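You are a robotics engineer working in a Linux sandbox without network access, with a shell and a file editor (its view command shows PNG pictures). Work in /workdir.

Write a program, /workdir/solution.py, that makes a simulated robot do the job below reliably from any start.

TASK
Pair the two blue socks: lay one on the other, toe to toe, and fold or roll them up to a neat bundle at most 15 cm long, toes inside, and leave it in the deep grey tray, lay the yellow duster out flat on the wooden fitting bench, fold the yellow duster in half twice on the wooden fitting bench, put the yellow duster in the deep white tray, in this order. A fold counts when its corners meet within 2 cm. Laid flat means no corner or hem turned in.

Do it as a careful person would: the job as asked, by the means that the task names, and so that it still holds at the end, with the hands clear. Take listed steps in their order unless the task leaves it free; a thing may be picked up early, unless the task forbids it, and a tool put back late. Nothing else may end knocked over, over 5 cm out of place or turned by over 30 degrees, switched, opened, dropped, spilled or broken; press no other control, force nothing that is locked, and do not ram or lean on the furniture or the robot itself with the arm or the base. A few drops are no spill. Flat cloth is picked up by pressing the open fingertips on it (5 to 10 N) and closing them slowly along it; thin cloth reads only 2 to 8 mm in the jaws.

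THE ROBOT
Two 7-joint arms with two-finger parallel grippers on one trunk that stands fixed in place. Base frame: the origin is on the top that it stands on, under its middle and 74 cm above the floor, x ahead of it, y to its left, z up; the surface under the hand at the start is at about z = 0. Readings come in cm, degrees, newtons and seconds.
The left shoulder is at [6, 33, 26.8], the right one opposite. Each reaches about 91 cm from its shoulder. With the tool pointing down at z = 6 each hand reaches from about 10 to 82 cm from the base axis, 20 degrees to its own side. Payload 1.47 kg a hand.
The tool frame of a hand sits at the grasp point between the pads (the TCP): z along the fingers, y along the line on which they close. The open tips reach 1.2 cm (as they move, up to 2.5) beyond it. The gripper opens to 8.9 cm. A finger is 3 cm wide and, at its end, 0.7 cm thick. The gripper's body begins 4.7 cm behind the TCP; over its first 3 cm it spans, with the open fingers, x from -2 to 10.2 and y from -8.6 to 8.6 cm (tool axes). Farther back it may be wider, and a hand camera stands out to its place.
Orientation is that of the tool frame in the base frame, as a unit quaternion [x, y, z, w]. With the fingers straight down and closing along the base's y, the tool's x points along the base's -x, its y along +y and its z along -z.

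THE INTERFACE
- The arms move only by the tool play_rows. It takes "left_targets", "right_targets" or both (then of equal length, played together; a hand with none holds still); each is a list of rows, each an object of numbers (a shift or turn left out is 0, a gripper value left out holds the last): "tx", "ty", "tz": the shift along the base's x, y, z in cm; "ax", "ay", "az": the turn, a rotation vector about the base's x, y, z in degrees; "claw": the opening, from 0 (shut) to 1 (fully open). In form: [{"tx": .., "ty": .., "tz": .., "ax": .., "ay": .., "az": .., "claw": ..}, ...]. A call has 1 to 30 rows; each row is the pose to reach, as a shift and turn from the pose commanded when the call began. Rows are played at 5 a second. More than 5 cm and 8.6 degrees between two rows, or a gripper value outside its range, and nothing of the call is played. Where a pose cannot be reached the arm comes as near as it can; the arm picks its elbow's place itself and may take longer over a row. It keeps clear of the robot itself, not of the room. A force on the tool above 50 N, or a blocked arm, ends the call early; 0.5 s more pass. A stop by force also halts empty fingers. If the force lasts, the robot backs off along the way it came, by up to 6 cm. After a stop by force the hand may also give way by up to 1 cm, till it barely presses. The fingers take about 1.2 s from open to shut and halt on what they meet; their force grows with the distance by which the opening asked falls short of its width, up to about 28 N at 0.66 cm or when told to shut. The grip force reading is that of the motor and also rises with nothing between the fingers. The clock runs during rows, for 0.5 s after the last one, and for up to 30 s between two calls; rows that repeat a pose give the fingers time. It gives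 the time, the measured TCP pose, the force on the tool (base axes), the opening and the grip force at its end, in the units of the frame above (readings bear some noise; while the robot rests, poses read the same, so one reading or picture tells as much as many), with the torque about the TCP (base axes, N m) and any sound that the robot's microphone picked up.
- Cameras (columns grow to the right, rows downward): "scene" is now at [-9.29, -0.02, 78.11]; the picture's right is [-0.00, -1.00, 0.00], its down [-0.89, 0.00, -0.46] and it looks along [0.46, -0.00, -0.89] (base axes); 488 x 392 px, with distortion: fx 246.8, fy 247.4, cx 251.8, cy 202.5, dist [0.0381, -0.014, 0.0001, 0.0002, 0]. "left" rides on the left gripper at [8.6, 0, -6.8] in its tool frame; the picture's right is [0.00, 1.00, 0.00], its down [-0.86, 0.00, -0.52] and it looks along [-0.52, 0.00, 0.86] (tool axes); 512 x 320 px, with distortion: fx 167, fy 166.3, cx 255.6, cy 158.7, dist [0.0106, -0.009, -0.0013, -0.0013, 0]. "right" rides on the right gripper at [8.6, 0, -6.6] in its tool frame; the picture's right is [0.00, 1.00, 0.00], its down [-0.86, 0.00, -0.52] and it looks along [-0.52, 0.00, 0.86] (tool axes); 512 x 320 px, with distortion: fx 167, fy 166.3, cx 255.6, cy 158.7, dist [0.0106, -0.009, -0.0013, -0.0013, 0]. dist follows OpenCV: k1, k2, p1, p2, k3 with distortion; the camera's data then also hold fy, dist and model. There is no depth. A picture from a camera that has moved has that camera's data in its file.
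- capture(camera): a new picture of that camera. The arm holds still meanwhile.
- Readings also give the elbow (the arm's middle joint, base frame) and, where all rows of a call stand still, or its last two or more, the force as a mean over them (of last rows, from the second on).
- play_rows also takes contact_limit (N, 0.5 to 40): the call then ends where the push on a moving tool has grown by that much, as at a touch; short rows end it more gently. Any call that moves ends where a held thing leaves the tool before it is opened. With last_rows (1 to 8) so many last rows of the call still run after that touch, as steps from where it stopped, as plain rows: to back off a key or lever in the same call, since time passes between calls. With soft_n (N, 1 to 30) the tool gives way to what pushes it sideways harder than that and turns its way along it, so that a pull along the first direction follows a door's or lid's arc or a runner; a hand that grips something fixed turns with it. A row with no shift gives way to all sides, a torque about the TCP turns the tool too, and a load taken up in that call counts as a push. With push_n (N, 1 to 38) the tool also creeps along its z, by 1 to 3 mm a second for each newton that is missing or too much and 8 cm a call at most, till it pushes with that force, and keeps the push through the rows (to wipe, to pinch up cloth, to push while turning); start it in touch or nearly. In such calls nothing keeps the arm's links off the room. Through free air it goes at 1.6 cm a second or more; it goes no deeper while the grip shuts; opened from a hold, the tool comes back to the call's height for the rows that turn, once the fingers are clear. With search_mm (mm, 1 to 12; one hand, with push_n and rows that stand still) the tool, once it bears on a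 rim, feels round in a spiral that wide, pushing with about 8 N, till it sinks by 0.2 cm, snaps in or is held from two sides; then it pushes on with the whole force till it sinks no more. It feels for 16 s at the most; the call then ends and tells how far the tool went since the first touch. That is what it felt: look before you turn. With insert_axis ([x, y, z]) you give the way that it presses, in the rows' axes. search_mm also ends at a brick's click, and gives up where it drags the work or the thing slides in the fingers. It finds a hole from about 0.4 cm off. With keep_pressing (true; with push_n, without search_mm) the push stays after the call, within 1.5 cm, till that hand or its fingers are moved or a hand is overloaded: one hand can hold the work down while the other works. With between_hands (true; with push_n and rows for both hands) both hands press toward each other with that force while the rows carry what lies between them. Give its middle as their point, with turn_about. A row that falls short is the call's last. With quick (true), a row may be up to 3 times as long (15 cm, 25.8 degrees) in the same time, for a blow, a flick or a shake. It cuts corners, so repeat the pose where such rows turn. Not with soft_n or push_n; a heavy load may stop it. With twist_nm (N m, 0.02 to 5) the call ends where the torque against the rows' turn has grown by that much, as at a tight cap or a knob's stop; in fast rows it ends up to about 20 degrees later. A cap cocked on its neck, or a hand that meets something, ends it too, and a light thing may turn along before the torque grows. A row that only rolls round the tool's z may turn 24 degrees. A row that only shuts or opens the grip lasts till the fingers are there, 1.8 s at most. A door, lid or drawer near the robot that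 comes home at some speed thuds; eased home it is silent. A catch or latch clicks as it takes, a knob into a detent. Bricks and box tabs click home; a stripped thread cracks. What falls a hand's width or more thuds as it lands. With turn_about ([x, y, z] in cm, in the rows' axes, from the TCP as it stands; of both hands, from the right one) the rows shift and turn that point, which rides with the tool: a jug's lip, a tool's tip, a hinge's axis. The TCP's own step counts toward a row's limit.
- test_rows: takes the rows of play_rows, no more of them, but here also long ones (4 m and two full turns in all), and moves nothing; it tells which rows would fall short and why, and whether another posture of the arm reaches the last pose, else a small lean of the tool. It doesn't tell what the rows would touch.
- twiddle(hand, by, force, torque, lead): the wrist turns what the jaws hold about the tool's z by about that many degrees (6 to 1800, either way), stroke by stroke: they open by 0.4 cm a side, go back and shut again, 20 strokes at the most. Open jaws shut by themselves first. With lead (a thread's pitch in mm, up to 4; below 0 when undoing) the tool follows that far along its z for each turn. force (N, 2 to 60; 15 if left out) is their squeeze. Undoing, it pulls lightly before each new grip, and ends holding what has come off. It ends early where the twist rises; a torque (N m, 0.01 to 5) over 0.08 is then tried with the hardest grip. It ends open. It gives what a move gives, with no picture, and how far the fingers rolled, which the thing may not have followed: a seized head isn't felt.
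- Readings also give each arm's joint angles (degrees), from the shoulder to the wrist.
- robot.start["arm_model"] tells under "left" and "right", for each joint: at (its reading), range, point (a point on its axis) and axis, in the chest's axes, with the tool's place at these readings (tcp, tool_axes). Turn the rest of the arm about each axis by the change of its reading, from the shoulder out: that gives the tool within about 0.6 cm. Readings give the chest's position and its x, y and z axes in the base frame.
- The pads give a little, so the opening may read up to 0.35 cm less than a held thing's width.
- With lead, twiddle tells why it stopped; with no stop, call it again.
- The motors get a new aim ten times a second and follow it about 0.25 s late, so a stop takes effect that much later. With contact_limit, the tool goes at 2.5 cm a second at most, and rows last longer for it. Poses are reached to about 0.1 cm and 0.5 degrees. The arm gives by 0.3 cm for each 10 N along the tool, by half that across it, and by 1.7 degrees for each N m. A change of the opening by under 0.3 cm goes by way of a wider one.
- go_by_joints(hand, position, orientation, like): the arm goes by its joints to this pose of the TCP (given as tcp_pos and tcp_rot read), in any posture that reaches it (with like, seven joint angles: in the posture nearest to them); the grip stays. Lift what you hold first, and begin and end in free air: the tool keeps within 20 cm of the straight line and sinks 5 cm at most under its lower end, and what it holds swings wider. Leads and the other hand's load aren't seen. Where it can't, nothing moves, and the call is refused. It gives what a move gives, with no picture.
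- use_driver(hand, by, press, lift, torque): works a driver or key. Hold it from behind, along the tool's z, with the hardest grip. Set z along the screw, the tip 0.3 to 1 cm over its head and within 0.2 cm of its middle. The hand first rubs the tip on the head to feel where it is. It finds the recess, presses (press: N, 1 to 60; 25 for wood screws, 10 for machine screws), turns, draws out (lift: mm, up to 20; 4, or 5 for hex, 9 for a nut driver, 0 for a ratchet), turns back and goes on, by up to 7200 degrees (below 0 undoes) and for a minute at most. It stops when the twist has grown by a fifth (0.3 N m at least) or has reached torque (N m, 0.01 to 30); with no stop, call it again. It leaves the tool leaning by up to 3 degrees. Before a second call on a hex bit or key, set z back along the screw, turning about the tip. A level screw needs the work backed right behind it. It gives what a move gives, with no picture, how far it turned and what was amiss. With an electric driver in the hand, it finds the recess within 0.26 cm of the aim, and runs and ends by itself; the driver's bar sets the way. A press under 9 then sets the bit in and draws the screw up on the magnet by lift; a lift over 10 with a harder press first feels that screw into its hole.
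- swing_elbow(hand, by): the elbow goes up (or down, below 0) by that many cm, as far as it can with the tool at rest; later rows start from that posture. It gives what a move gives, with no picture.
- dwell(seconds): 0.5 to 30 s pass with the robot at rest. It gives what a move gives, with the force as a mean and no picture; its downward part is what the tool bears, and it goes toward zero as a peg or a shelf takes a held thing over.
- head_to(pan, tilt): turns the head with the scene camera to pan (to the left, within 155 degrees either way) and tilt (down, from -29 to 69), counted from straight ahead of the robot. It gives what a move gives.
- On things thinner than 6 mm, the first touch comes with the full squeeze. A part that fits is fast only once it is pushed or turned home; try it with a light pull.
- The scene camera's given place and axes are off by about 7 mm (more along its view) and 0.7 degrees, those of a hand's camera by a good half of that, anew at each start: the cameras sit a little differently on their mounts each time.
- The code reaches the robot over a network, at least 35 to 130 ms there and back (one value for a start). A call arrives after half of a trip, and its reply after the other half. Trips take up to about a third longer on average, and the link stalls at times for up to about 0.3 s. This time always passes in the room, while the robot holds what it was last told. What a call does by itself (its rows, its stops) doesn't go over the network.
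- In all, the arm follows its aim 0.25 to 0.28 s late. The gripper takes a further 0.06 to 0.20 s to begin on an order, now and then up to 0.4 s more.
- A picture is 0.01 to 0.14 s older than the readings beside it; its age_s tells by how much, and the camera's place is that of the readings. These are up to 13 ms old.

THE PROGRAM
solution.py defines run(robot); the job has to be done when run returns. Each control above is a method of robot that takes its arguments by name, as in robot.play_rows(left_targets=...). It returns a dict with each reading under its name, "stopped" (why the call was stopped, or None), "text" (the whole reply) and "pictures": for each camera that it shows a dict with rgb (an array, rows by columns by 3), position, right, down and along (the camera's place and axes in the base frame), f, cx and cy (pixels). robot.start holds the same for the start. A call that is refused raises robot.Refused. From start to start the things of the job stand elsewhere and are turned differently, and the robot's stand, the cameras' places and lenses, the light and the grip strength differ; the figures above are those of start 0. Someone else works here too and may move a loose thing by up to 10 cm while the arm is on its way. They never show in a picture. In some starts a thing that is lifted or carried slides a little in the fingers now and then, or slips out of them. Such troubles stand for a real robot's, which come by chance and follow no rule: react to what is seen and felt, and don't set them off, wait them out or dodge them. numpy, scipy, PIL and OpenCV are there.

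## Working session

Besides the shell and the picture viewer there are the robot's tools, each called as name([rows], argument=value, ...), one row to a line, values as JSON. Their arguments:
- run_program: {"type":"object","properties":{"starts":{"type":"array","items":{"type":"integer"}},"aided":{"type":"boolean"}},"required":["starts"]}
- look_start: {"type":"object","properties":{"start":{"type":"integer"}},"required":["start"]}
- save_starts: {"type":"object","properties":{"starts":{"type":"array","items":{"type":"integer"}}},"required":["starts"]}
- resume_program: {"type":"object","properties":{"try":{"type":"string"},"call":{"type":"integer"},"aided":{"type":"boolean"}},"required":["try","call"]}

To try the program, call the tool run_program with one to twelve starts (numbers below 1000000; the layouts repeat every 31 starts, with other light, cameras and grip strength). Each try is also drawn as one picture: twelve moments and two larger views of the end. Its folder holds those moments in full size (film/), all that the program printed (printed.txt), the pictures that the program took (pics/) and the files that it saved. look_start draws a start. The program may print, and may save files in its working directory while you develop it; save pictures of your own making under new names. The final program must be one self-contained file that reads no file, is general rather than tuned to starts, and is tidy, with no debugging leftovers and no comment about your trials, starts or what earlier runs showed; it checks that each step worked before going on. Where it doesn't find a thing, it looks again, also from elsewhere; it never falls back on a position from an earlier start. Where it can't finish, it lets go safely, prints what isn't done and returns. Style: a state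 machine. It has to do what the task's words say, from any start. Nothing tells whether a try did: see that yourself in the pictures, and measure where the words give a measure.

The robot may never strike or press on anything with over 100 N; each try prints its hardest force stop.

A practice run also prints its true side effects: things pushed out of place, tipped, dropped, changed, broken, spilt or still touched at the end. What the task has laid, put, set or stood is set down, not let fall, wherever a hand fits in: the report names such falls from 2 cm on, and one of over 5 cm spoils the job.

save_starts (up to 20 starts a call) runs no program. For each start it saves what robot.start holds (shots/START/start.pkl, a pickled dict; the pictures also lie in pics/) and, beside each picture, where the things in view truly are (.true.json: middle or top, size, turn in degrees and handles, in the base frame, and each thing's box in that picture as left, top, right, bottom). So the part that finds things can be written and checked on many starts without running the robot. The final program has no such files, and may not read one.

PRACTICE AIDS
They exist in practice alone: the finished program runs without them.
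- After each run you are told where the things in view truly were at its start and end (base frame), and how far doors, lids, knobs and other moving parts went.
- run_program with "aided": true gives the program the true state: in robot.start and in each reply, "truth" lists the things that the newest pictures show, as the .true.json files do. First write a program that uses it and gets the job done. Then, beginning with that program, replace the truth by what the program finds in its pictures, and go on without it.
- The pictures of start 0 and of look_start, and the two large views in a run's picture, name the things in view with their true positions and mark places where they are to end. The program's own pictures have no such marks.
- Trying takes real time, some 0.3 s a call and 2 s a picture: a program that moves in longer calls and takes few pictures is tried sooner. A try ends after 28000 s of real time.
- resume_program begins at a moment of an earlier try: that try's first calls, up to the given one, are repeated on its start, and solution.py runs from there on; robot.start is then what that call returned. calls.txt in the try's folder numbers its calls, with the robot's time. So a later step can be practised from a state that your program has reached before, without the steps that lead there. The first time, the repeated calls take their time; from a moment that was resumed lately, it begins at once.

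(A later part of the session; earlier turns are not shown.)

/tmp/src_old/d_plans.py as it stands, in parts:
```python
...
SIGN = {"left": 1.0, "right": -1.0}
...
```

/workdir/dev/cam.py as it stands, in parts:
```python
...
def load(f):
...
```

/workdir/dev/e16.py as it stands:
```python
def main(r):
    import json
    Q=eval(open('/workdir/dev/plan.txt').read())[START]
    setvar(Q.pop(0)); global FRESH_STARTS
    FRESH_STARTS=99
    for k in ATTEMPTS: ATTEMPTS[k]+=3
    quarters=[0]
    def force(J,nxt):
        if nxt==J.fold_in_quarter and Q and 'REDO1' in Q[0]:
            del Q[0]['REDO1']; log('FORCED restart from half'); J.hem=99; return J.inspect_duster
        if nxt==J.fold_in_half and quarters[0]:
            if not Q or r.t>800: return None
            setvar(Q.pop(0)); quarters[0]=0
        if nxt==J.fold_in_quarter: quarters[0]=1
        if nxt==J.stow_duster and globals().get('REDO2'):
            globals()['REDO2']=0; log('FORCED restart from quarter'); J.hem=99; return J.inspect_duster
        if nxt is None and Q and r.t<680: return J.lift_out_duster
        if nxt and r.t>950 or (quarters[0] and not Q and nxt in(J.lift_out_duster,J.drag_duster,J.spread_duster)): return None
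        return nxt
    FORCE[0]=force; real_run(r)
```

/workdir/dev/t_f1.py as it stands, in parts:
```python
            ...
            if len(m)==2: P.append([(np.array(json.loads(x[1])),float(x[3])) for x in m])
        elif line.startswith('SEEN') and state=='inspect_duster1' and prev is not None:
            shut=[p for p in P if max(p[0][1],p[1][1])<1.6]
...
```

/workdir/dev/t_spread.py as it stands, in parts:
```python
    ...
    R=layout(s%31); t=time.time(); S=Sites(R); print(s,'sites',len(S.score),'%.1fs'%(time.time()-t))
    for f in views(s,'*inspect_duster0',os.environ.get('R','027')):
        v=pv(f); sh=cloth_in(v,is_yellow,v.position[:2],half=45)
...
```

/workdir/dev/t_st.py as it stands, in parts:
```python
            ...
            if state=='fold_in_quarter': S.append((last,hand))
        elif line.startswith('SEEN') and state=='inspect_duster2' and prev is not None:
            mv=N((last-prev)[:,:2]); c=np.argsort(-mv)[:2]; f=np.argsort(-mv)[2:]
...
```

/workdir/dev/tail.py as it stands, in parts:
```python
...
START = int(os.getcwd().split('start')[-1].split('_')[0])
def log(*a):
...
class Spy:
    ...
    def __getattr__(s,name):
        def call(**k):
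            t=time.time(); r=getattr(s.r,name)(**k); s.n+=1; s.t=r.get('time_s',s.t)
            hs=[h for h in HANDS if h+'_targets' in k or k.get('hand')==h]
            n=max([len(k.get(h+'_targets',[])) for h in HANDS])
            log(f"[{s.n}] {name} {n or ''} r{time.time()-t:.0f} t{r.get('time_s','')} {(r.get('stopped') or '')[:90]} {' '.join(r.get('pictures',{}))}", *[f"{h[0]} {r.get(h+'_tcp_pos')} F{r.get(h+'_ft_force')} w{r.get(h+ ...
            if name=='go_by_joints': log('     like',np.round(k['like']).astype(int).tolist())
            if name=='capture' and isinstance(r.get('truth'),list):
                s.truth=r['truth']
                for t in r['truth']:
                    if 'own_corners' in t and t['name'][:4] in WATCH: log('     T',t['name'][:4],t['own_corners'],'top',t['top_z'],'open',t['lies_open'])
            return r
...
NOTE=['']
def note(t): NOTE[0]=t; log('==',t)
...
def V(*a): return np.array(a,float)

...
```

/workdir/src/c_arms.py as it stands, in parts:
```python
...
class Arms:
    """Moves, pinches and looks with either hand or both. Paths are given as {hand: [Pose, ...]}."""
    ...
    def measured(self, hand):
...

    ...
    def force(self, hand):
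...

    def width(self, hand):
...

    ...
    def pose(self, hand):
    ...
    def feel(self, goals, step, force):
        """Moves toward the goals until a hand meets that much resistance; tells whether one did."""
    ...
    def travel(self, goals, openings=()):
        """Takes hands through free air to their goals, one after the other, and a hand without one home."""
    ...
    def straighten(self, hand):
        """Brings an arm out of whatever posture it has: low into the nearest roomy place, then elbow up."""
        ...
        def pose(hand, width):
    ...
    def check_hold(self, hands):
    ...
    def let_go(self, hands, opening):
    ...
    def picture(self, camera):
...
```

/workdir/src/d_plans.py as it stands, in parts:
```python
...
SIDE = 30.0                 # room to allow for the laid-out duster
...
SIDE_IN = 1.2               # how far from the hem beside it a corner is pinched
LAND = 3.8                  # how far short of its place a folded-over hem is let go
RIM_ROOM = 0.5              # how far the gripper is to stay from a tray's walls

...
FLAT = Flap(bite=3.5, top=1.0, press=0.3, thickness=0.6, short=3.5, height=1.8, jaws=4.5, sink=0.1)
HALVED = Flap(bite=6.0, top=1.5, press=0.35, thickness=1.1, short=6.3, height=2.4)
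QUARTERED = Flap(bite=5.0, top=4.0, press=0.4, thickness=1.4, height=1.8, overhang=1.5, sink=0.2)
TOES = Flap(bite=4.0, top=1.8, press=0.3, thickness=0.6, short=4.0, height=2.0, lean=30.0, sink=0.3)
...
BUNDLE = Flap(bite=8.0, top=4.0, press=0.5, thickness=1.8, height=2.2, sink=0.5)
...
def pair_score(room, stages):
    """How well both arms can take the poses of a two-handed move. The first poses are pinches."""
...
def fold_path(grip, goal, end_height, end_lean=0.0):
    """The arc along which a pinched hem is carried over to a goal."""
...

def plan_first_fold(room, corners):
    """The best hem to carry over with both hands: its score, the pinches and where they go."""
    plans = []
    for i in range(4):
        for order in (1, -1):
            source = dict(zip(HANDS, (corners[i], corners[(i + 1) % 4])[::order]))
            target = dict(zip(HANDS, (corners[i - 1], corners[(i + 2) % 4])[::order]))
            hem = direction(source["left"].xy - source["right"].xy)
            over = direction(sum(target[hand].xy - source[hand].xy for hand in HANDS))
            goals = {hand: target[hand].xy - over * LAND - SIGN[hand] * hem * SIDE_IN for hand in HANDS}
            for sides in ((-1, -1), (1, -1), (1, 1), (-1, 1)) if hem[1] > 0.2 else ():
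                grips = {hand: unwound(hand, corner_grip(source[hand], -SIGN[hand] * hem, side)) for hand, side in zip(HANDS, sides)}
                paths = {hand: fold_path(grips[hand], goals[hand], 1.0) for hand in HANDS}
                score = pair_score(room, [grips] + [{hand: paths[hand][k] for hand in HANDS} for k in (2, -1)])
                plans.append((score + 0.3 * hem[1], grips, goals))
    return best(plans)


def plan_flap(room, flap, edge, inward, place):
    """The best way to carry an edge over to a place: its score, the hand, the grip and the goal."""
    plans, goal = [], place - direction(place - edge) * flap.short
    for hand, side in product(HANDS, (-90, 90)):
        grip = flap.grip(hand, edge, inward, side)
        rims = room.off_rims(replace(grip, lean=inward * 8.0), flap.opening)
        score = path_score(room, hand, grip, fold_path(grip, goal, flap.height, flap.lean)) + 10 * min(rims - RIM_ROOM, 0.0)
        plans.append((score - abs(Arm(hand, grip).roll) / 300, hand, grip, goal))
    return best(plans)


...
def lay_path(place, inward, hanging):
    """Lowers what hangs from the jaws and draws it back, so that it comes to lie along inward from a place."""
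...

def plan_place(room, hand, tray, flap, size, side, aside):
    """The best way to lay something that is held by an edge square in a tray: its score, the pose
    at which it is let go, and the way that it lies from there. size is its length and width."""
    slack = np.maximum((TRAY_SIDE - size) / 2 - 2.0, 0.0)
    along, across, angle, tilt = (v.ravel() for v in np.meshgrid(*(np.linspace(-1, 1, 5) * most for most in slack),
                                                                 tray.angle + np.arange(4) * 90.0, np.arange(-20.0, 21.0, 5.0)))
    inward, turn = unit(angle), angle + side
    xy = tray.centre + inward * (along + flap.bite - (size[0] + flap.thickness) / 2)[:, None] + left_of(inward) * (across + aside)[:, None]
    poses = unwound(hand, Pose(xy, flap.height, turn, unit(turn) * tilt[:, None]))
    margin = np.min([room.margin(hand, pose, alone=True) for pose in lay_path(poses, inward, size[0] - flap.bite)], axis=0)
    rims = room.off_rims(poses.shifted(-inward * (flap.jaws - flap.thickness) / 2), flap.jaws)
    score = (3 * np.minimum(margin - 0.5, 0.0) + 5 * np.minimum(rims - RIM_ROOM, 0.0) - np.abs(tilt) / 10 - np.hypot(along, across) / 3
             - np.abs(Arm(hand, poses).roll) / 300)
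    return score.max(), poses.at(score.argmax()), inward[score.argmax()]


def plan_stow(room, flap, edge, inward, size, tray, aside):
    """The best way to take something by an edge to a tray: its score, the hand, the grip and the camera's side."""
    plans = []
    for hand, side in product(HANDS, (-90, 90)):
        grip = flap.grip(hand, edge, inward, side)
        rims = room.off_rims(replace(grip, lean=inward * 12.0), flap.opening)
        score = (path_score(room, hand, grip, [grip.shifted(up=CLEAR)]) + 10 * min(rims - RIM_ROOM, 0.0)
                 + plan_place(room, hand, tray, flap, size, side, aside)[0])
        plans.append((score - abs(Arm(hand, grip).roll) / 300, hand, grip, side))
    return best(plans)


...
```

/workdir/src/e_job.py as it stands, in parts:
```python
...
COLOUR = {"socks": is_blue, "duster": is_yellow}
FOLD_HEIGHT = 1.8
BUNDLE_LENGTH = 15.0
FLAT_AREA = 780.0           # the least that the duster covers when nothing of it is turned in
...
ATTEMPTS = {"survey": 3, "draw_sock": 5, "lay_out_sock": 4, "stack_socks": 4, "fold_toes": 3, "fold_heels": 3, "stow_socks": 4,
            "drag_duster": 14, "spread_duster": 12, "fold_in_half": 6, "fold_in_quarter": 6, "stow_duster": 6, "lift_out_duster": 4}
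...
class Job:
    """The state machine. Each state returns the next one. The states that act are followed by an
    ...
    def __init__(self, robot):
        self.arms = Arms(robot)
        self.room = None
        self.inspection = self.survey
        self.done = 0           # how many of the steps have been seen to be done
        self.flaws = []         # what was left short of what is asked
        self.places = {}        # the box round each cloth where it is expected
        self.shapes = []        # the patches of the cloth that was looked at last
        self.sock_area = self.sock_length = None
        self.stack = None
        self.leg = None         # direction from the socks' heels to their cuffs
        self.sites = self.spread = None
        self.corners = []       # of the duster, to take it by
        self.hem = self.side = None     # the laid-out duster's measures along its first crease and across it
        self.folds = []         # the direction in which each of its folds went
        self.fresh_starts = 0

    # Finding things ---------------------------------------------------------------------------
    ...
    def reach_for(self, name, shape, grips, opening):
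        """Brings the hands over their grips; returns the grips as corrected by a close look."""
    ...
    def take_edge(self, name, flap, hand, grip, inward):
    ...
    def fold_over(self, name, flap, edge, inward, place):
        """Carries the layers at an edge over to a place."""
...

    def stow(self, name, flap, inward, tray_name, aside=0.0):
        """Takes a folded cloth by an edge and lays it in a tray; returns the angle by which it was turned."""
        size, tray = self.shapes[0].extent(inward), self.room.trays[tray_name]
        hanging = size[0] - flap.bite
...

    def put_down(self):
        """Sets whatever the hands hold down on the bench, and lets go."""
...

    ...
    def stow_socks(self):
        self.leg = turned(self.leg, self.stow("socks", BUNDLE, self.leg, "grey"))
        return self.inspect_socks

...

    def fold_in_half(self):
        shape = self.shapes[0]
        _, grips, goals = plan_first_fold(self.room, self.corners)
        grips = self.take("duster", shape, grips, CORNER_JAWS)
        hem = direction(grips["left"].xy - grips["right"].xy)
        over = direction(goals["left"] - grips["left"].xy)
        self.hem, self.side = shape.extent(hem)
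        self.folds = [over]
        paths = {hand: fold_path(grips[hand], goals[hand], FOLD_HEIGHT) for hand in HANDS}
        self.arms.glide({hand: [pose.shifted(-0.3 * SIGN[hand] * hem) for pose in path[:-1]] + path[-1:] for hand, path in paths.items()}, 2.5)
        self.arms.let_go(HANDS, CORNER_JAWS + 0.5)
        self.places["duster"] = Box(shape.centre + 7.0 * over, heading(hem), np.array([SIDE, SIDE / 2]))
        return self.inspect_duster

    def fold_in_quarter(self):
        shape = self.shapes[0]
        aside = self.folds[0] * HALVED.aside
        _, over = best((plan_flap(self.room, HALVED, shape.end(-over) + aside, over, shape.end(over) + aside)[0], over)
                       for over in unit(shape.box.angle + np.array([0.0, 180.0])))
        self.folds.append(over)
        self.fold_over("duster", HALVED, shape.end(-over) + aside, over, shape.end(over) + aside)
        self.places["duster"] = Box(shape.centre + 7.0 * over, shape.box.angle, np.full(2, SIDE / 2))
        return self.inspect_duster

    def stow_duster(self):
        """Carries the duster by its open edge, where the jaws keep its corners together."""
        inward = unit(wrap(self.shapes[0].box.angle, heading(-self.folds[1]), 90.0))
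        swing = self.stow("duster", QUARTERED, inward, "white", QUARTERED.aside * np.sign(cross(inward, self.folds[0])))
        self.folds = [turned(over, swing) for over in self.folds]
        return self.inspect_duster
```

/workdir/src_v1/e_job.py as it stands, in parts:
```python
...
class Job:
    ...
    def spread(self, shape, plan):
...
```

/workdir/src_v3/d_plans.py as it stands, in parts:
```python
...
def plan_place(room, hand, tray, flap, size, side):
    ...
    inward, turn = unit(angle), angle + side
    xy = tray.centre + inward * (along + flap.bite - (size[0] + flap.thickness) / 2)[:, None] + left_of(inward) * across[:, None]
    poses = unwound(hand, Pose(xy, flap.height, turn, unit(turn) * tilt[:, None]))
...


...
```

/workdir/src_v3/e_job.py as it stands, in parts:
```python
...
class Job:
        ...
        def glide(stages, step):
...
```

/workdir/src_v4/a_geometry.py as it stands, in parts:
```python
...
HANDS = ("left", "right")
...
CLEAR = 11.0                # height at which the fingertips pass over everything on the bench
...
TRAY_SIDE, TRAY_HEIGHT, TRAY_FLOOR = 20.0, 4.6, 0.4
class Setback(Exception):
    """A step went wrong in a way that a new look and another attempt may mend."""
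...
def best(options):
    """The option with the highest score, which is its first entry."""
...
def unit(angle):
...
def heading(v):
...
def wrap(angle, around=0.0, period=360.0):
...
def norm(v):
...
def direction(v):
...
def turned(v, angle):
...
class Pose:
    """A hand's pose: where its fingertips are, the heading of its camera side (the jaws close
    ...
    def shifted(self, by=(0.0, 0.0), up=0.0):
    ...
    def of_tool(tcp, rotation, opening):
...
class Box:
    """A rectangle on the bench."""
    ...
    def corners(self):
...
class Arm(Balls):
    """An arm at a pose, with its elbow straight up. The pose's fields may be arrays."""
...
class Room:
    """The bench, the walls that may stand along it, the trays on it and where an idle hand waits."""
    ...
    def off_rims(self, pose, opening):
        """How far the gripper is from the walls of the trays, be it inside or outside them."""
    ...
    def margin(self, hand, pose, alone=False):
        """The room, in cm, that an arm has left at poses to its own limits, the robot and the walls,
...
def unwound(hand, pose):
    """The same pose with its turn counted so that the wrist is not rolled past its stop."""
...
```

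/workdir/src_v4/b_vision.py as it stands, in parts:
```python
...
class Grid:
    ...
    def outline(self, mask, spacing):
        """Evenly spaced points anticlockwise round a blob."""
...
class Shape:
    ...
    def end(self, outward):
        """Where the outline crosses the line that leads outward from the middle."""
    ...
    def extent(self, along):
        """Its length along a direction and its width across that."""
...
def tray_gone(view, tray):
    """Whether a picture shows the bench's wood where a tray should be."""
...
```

```bash
cd /workdir; python - <<'E'
def sub(f,a,b):
    s=open(f).read(); assert s.count(a)==1,(f,a,s.count(a)); open(f,'w').write(s.replace(a,b))
def cut(f,a,b,new):
    s=open(f).read(); i=s.index(a); j=s.index(b,i); open(f,'w').write(s[:i]+new+s[j:])
f='src/d_plans.py'
cut(f,'def plan_first_fold(','def plan_flap(','''def plan_first_fold(room, corners):
    """The best hem to carry over with both hands: the way that it goes, the grips and their goals."""
    plans = []
    for i, order in product(range(4), (1, -1)):
        source = dict(zip(HANDS, (corners[i].xy, corners[(i + 1) % 4].xy)[::order]))
        target = dict(zip(HANDS, (corners[i - 1].xy, corners[(i + 2) % 4].xy)[::order]))
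        hem, over = direction(source["left"] - source["right"]), direction(sum(target[hand] - source[hand] for hand in HANDS))
        goals = {hand: target[hand] - over * FLAT.short - SIGN[hand] * hem * SIDE_IN for hand in HANDS}
        for sides in product((-90, 90), repeat=2) if hem[1] > 0.2 else ():
            grips = {hand: FLAT.grip(hand, source[hand] - SIGN[hand] * hem * SIDE_IN, over, side) for hand, side in zip(HANDS, sides)}
            paths = {hand: fold_path(grips[hand], goals[hand], FLAT.height) for hand in HANDS}
            score = pair_score(room, [grips] + [{hand: paths[hand][k] for hand in HANDS} for k in (2, -1)])
            plans.append((score + 0.3 * hem[1], over, grips, goals))
    return best(plans)[1:]


''')
sub(f,'''LAND = 3.8                  # how far short of its place a folded-over hem is let go
''','''SKEW = 0.8                  # by which the first fold is laid askew, since the outer layer needs more length in the second
''')
sub(f,'''def plan_place(room, hand, tray, flap, size, side, aside):''','''def comb_path(place, inward, hanging):
    """Draws what hangs from the jaws over a tray's rim and down into it, so that all its layers trail along inward from a place."""
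    return [replace(place, xy=place.xy + inward * ahead, z=z)
            for ahead, z in ((hanging + 6.0, hanging + 2.0), (hanging + 1.0, hanging - 0.5), (hanging - 3.5, 6.0), (hanging - 6.0, 3.0), (0.0, place.z))]


def plan_place(room, hand, tray, flap, size, side, path):''')
sub(f,'(across + aside)[:, None]','across[:, None]')
sub(f,'for pose in lay_path(poses, inward, size[0] - flap.bite)]','for pose in path(poses, inward, size[0] - flap.bite)]')
sub(f,'def plan_stow(room, flap, edge, inward, size, tray, aside):','def plan_stow(room, flap, edge, inward, size, tray, path):')
sub(f,'plan_place(room, hand, tray, flap, size, side, aside)[0]','plan_place(room, hand, tray, flap, size, side, path)[0]')
f='src/e_job.py'
cut(f,'    def stow(self','    def put_down(','''    def stow(self, name, flap, inward, tray_name, way_in):
        """Takes a folded cloth by an edge and lays it in a tray; returns the angle by which it was turned."""
        size, tray = self.shapes[0].extent(inward), self.room.trays[tray_name]
        hanging = size[0] - flap.bite
        _, hand, grip, side = plan_stow(self.room, flap, self.shapes[0].end(-inward), inward, size, tray, way_in)
        self.take_edge(name, flap, hand, grip, inward)
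        upright = replace(self.arms.pose(hand), lean=np.zeros(2))
        self.arms.glide({hand: [upright.shifted(inward * 0.2 * up, up) for up in (2.0, max(hanging + 3.0, CLEAR))]}, 1.5)
        for _ in range(3):
            _, place, lying = plan_place(self.room, hand, tray, flap, size, side, way_in)
            path = way_in(place, lying, hanging)
            self.arms.travel({hand: replace(path[0], z=hanging + TRAY_HEIGHT + 4.0)})
            self.arms.check_hold([hand])
            if not tray_gone(self.arms.picture(hand), tray):
                self.places[name] = tray
                self.arms.glide({hand: path}, 1.2)
                self.arms.open_from(hand, lying, flap.jaws)
                self.arms.glide({hand: [self.arms.pose(hand).shifted(up=up) for up in (4.0, 10.0)]}, 2.0)
                return heading(lying) - heading(inward)
            tray = self.find_tray(tray_name)
        raise Setback(f"the {tray_name} tray is not where it was seen")

''')
sub(f,'self.stow("socks", BUNDLE, self.leg, "grey")','self.stow("socks", BUNDLE, self.leg, "grey", lay_path)')
s=open(f).read(); i=s.index('    def fold_in_half(')
open(f,'w').write(s[:i]+'''    def fold_in_half(self):
        shape = self.shapes[0]
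        over, grips, goals = plan_first_fold(self.room, self.corners)
        hem = direction(grips["left"].xy - grips["right"].xy)
        self.hem, self.side = shape.extent(hem)
        half = self.places["duster"] = Box(shape.centre + over * self.side / 4, heading(hem), np.array([self.hem, self.side / 2]))
        _, self.second = best((plan_flap(self.room, HALVED, half.centre - way * self.hem / 2, way, half.centre + way * self.hem / 2)[0], way)
                              for way in (hem, -hem))
        self.arms.scoop(self.reach_for("duster", shape, grips, FLAT.opening), over, FLAT)
        self.folds = [over]
        paths = {hand: fold_path(self.arms.pose(hand), goals[hand] + SKEW * self.second, FLAT.height) for hand in HANDS}
        self.arms.glide({hand: [pose.shifted(-0.3 * SIGN[hand] * hem) for pose in path[:-1]] + path[-1:] for hand, path in paths.items()}, 2.5)
        self.arms.let_go(HANDS, FLAT.jaws)
        return self.inspect_duster

    def fold_in_quarter(self):
        shape = self.shapes[0]
        over, aside = unit(wrap(shape.box.angle, heading(self.second), 180.0)), self.folds[0] * HALVED.aside
        self.folds.append(over)
        self.fold_over("duster", HALVED, shape.end(-over) + aside, over, shape.end(over) + aside)
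        self.places["duster"] = Box(shape.centre + 7.0 * over, shape.box.angle, np.full(2, SIDE / 2))
        return self.inspect_duster

    def stow_duster(self):
        """Carries the duster by its second crease, which holds all its layers together."""
        inward = unit(wrap(self.shapes[0].box.angle, heading(self.folds[EDGE]), 90.0))
        swing = self.stow("duster", QUARTERED, inward, "white", comb_path)
        self.folds = [turned(over, swing) for over in self.folds]
        return self.inspect_duster
''')
sub(f,'FOLD_HEIGHT = 1.8\n','EDGE = 1\n')
sub(f,'''        self.fresh_starts = 0
''','''        self.second = None      # the direction in which the second is to go
        self.fresh_starts = 0
''')
E
cat > dev/hooks.py <<'E'

import traceback, json
LAST=['']; FORCE=[None]; PEEK=[True]
STAGE={'stack_socks':1,'fold_toes':2,'fold_heels':3,'stow_socks':4,'fold_in_half':1,'fold_in_quarter':2,'stow_duster':3}
def hook(name):
    f=getattr(Job,name)
    def g(J):
        if name.startswith('inspect'): note(f'{name}{STAGE.get(LAST[0],0) if (name[8:]=="socks")==("sock" in LAST[0] or LAST[0] in("fold_toes","fold_heels")) else 0}')
        else: note(name); LAST[0]=name
        t=time.process_time()
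        try: nxt=f(J)
        except Exception as e:
            log('SETBACK',e)
            if not isinstance(e,Setback): log(traceback.format_exc())
            raise
        log('CPU %.1f'%(time.process_time()-t))
        if name=='survey' and 'truth' in J.arms.robot.start:
            R=known_room()[0]; log('ROOM',J.room.wall_offsets-R.wall_offsets,[(k,round(float(norm(t.centre-R.trays[k].centre)),1)) for k,t in J.room.trays.items() if k in R.trays])
        if name=='inspect_duster' and J.spread and nxt==J.spread_duster: log('SPREAD',J.spread.centre,heading(J.spread.ahead),J.spread.height)
        if name.startswith('inspect') and FORCE[0]: nxt=FORCE[0](J,nxt)
        return nxt
    g.__name__=name; setattr(Job,name,g)
for _n in [*ATTEMPTS,'inspect_socks','inspect_duster']: hook(_n)
_find=Job.find
def find(J,name):
    S=_find(J,name)
    if name=='duster' and J.folds: log('AX',(S[0].box.centre.round(1).tolist(),round(float(S[0].box.angle),1),round(float(heading(J.folds[-1])),1),round(float(heading(J.folds[0])),1),round(float(J.hem),1),round(float(J.side),1)))
    log('SEEN',[(round(s.area),s.box.size.round(1).tolist(),round(float(norm(s.outline[::3,None]-s.outline[::3]).max()),1)) for s in S]); return S
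Job.find=find
_ft=Job.find_tray
def find_tray(J,name):
    old=NOTE[0]; NOTE[0]='tray'
    try: t=_ft(J,name)
    finally: NOTE[0]=old
    log('TRAY',name,t.centre.round(1),t.angle); return t
Job.find_tray=find_tray
_scoop,_open=Arms.scoop,Arms.open_from
def peek(): return PEEK[0] and any(k in NOTE[0] for k in('stow_duster','quarter','test'))
def scoop(A,grips,*a):
    _scoop(A,grips,*a); log('HELD',*[A.width(h) for h in grips])
    if peek(): A.picture(next(iter(grips)))
def open_from(A,hand,*a):
    if peek(): A.picture(hand)
    _open(A,hand,*a)
    if peek(): A.picture(hand)
Arms.scoop,Arms.open_from=scoop,open_from
def setvar(v):
    log('VAR',v)
    for k,x in v.items():
        if isinstance(x,dict): globals()[k].__dict__.update(x)
        else: globals()[k]=x
def known_room():
    o=json.load(open('/workdir/dev/rooms.json'))[str(START%31)]; B=lambda b:Box(V(*b[0]),b[1],V(*b[2]))
    R=Room(B(o['bench'])); R.trays={k:B(t) for k,t in o['trays'].items()}; return R,Box(V(*o['duster']),0.,V(24,24))
def true_corners(r): return V(*[t for t in r.truth if 'duster' in t['name']][0]['own_corners'])
E
sed -i 's/ F{r.get(h+._ft_force.)} w/ F{r.get(h+"_ft_force")} w/; ' dev/tail.py
python - <<'E'
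s=open('/workdir/dev/tail.py').read()
s=s.replace('''F{r.get(h+"_ft_force")} w''','''F{r.get(h+'_ft_force')} w''').replace('''.astype(int).tolist()}".replace(', ',',')''','''.astype(int).tolist()} M{r.get(h+'_wrist_torque')}".replace(', ',',')''')
open('/workdir/dev/tail.py','w').write(s)
E
cat > dev/e17.py <<'E'
def until_flat(J,r):
    state=J.inspect_duster
    for _ in range(18):
        if state==J.fold_in_half: return True
        if r.t>520: return False
        try: state=state()
        except Setback: J.put_down(); state=J.inspect_duster
def look(J,tag):
    note(tag); J.shapes=J.find('duster'); return J.shapes[0]
def offset(r,end,u,v):
    c=true_corners(r); c=c[np.argsort(norm(c[:,:2]-end))[:2]]; return c
def scoop_test(J,r,way,v):
    note('test'); setvar(v); sh=J.shapes[0]; over=unit(wrap(sh.box.angle,heading(way),180.)); aside=J.folds[0]*HALVED.aside; A=J.arms
    edge=sh.end(-over)+aside
    sc,hand,grip,goal=plan_flap(J.room,HALVED,edge,over,edge+over*12)
    if sc<-3: return
    c0=true_corners(r); i=np.argsort(c0[:,:2]@over)[:2]; i=i[np.argsort(c0[i,2])]
    J.take_edge('duster',HALVED,hand,grip,over); w=A.width(hand); c1=true_corners(r); p=A.pose(hand)
    A.glide({hand:[replace(p.shifted(up=2),lean=np.zeros(2)),replace(p.shifted(up=1.2),lean=np.zeros(2))]},1.0); _open(A,hand,over,5.0); A.glide({hand:[A.pose(hand).shifted(up=u) for u in(3,9)]},3)
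    A.picture(hand); c2=true_corners(r)
    f=lambda c:np.round([(c[i[0]]-c[i[1]])[:2]@over,(c[i[0]]-c[i[1]])[:2]@J.folds[0]],1).tolist()
    log('TEST',v['HALVED'],'w',w,'L4-L3',f(c0),f(c1),f(c2))
def probes(J,r,insets):
    A=J.arms; note('probe'); c=true_corners(r)[:,:2]; sh=J.shapes[0]
    u,v=(unit(wrap(sh.box.angle,heading(f),90.)) for f in J.folds[::-1]); corner=u*(c@u).max()+v*(c@v).max(); d=-(u+v)/2**.5
    log('OFFS',np.round(np.c_[(corner-c)@u,(corner-c)@v],1).tolist())
    opts=[]
    for h,side,lean in product(HANDS,(-90,90),(0,15,28)):
        g=unwound(h,Pose(corner+d*0.3,0.,heading(d)+side,-d*lean))
        opts.append((min(J.room.margin(h,g,alone=True),1)+3*min(J.room.off_rims(g,0.4),0.2)-lean/100-abs(Arm(h,g).roll)/500,h,g,lean))
    sc,h,g,lean=best(opts)
    if sc<-1: log('PROBE none',sc); return
    A.travel({h:g},{h:0.4}); A.picture(h); out=[]
    for c_ in insets:
        p=replace(g,xy=corner+d*(c_-0.9)); A.glide({h:[replace(p,z=3.6)]},3.); A.feel({h:replace(p,z=-0.3)},0.4,3.5)
        out.append((c_,round(Pose.of_tool(*A.measured(h),0.4).z,2),round(float(A.force(h)[2]),1))); A.glide({h:[replace(p,z=3.6)]},1.5)
    A.glide({h:[replace(p,z=CLEAR)]}); A.picture(h); c=true_corners(r)[:,:2]
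    log('PROBE lean',lean,out,'after',np.round(np.c_[(corner-c)@u,(corner-c)@v],1).tolist())
def main(r):
    Q=eval(open('/workdir/dev/plan.txt').read())[START]
    J=Job(r); R,J.places['duster']=known_room(); J.room=J.arms.room=R; J.find_tray=lambda n:R.trays[n]
    for h in HANDS: J.arms.straighten(h)
    for k,cycle in enumerate(Q):
        if r.t>330 and 'tests' in cycle: continue
        try:
            if not until_flat(J,r): return
            log('VAR1',cycle['first']); setvar(cycle['first']); J.fold_in_half(); look(J,'inspect_duster1')
            if 'tests' in cycle:
                for v,s in zip(cycle['tests'],(1,-1,1,-1)):
                    scoop_test(J,r,J.second*s,v)
                    if s<0: look(J,'inspect_duster0')
                J.hem=99; LAST[0]=''
            else:
                setvar(cycle['last']); J.fold_in_quarter(); look(J,'inspect_duster2'); probes(J,r,(1.0,1.4,1.8,2.4)); look(J,'inspect_duster2')
                J.stow_duster(); look(J,'inspect_duster3'); probes(J,r,(1.4,2.0))
        except Setback as e: log('SETBACK',e); J.put_down(); J.hem=99
E
python - <<'E'
import random,itertools
random.seed(3); P={}
starts=[0,1,4,7,8,9,11,14,15,19,20,30]
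T=[dict(bite=b,press=p,sink=(p if old else 0.08),aside=a,pace=c) for b,p,old,a,c in itertools.product((6,7.5),(0.35,0.65),(0,1),(0,-2),(0.5,0.25))]*3
random.shuffle(T)
F=[dict(bite=b,short=b,press=p,sink=s) for b,(p,s) in itertools.product((3.5,4.5),((0.3,0.3),(0.3,0.05),(0.5,0.1)))]*6; random.shuffle(F)
for k,s in enumerate(starts):
    last={'HALVED':dict(bite=6.5,short=6.6,press=0.55,sink=0.2,aside=-1,pace=0.35),'QUARTERED':dict(bite=(3.5,5,6.5,4.5)[k%4],overhang=1.5 if k%4<3 else 0.7),'EDGE':int(k%4<3)}
    P[s]=[dict(first={'FLAT':F.pop()},tests=[{'HALVED':T.pop()} for _ in range(4)]) for _ in range(2)]+[dict(first={'FLAT':F.pop()},last=last)]
open('/workdir/dev/plan.txt','w').write(repr(P))
E
dev/build.sh dev/tail.py dev/hooks.py dev/e17.py; sed -i 's/HEM_NONE//' dev/t_dry.py; R=028 timeout 500 python dev/t_dry.py 1 20 2>&1 | cut -c1-900
```

```text
2017 solution.py
1 021 draw_sock 1s/36 | 033 draw_sock 1s/34 | 045 stack_socks 1s/73 | 059 fold_toes 1s/61 | 071 fold_heels 1s/60 | 083 stow_socks 1s/72 | 101 inspect_duster 1s/1 | 104 drag_duster 9s/44 | 116 spread_duster 2s/187 | 137 spread_duster 2s/188 | 157 drag_duster 3s/49 | 172 spread_duster 2s/213 | 192 fold_in_half 1s/102 | 209 fold_in_quarter 1s/59 | 211 fold_in_quarter 1s/58 | 232 fold_in_quarter 1s/58 | 253 fold_in_half 1s/101 | 270 fold_in_quarter 1s/59 | 287 stow_duster 1s/83 | 308 None 1s/1
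20 018 draw_sock 1s/34 | 030 stack_socks 1s/73 | 044 fold_toes 1s/61 | 056 fold_heels 1s/60 | 068 stow_socks 1s/71 | 087 inspect_duster 1s/1 | 091 drag_duster 10s/45 | 103 spread_duster 2s/183 | 123 fold_in_half 1s/102 | 141 fold_in_quarter 1s/59 | 158 stow_duster 1s/82 | 184 None 1s/1 | 201 drag_duster 2s/58 | 215 drag_duster 3s/43 | 229 spread_duster 2s/177 | 250 spread_duster 3s/174 | 271 fold_in_half 1s/100 | 289 fold_in_quarter 1s/60 | 304 stow_duster 1s/85 | 327 lift_out_duster 2s/99
```

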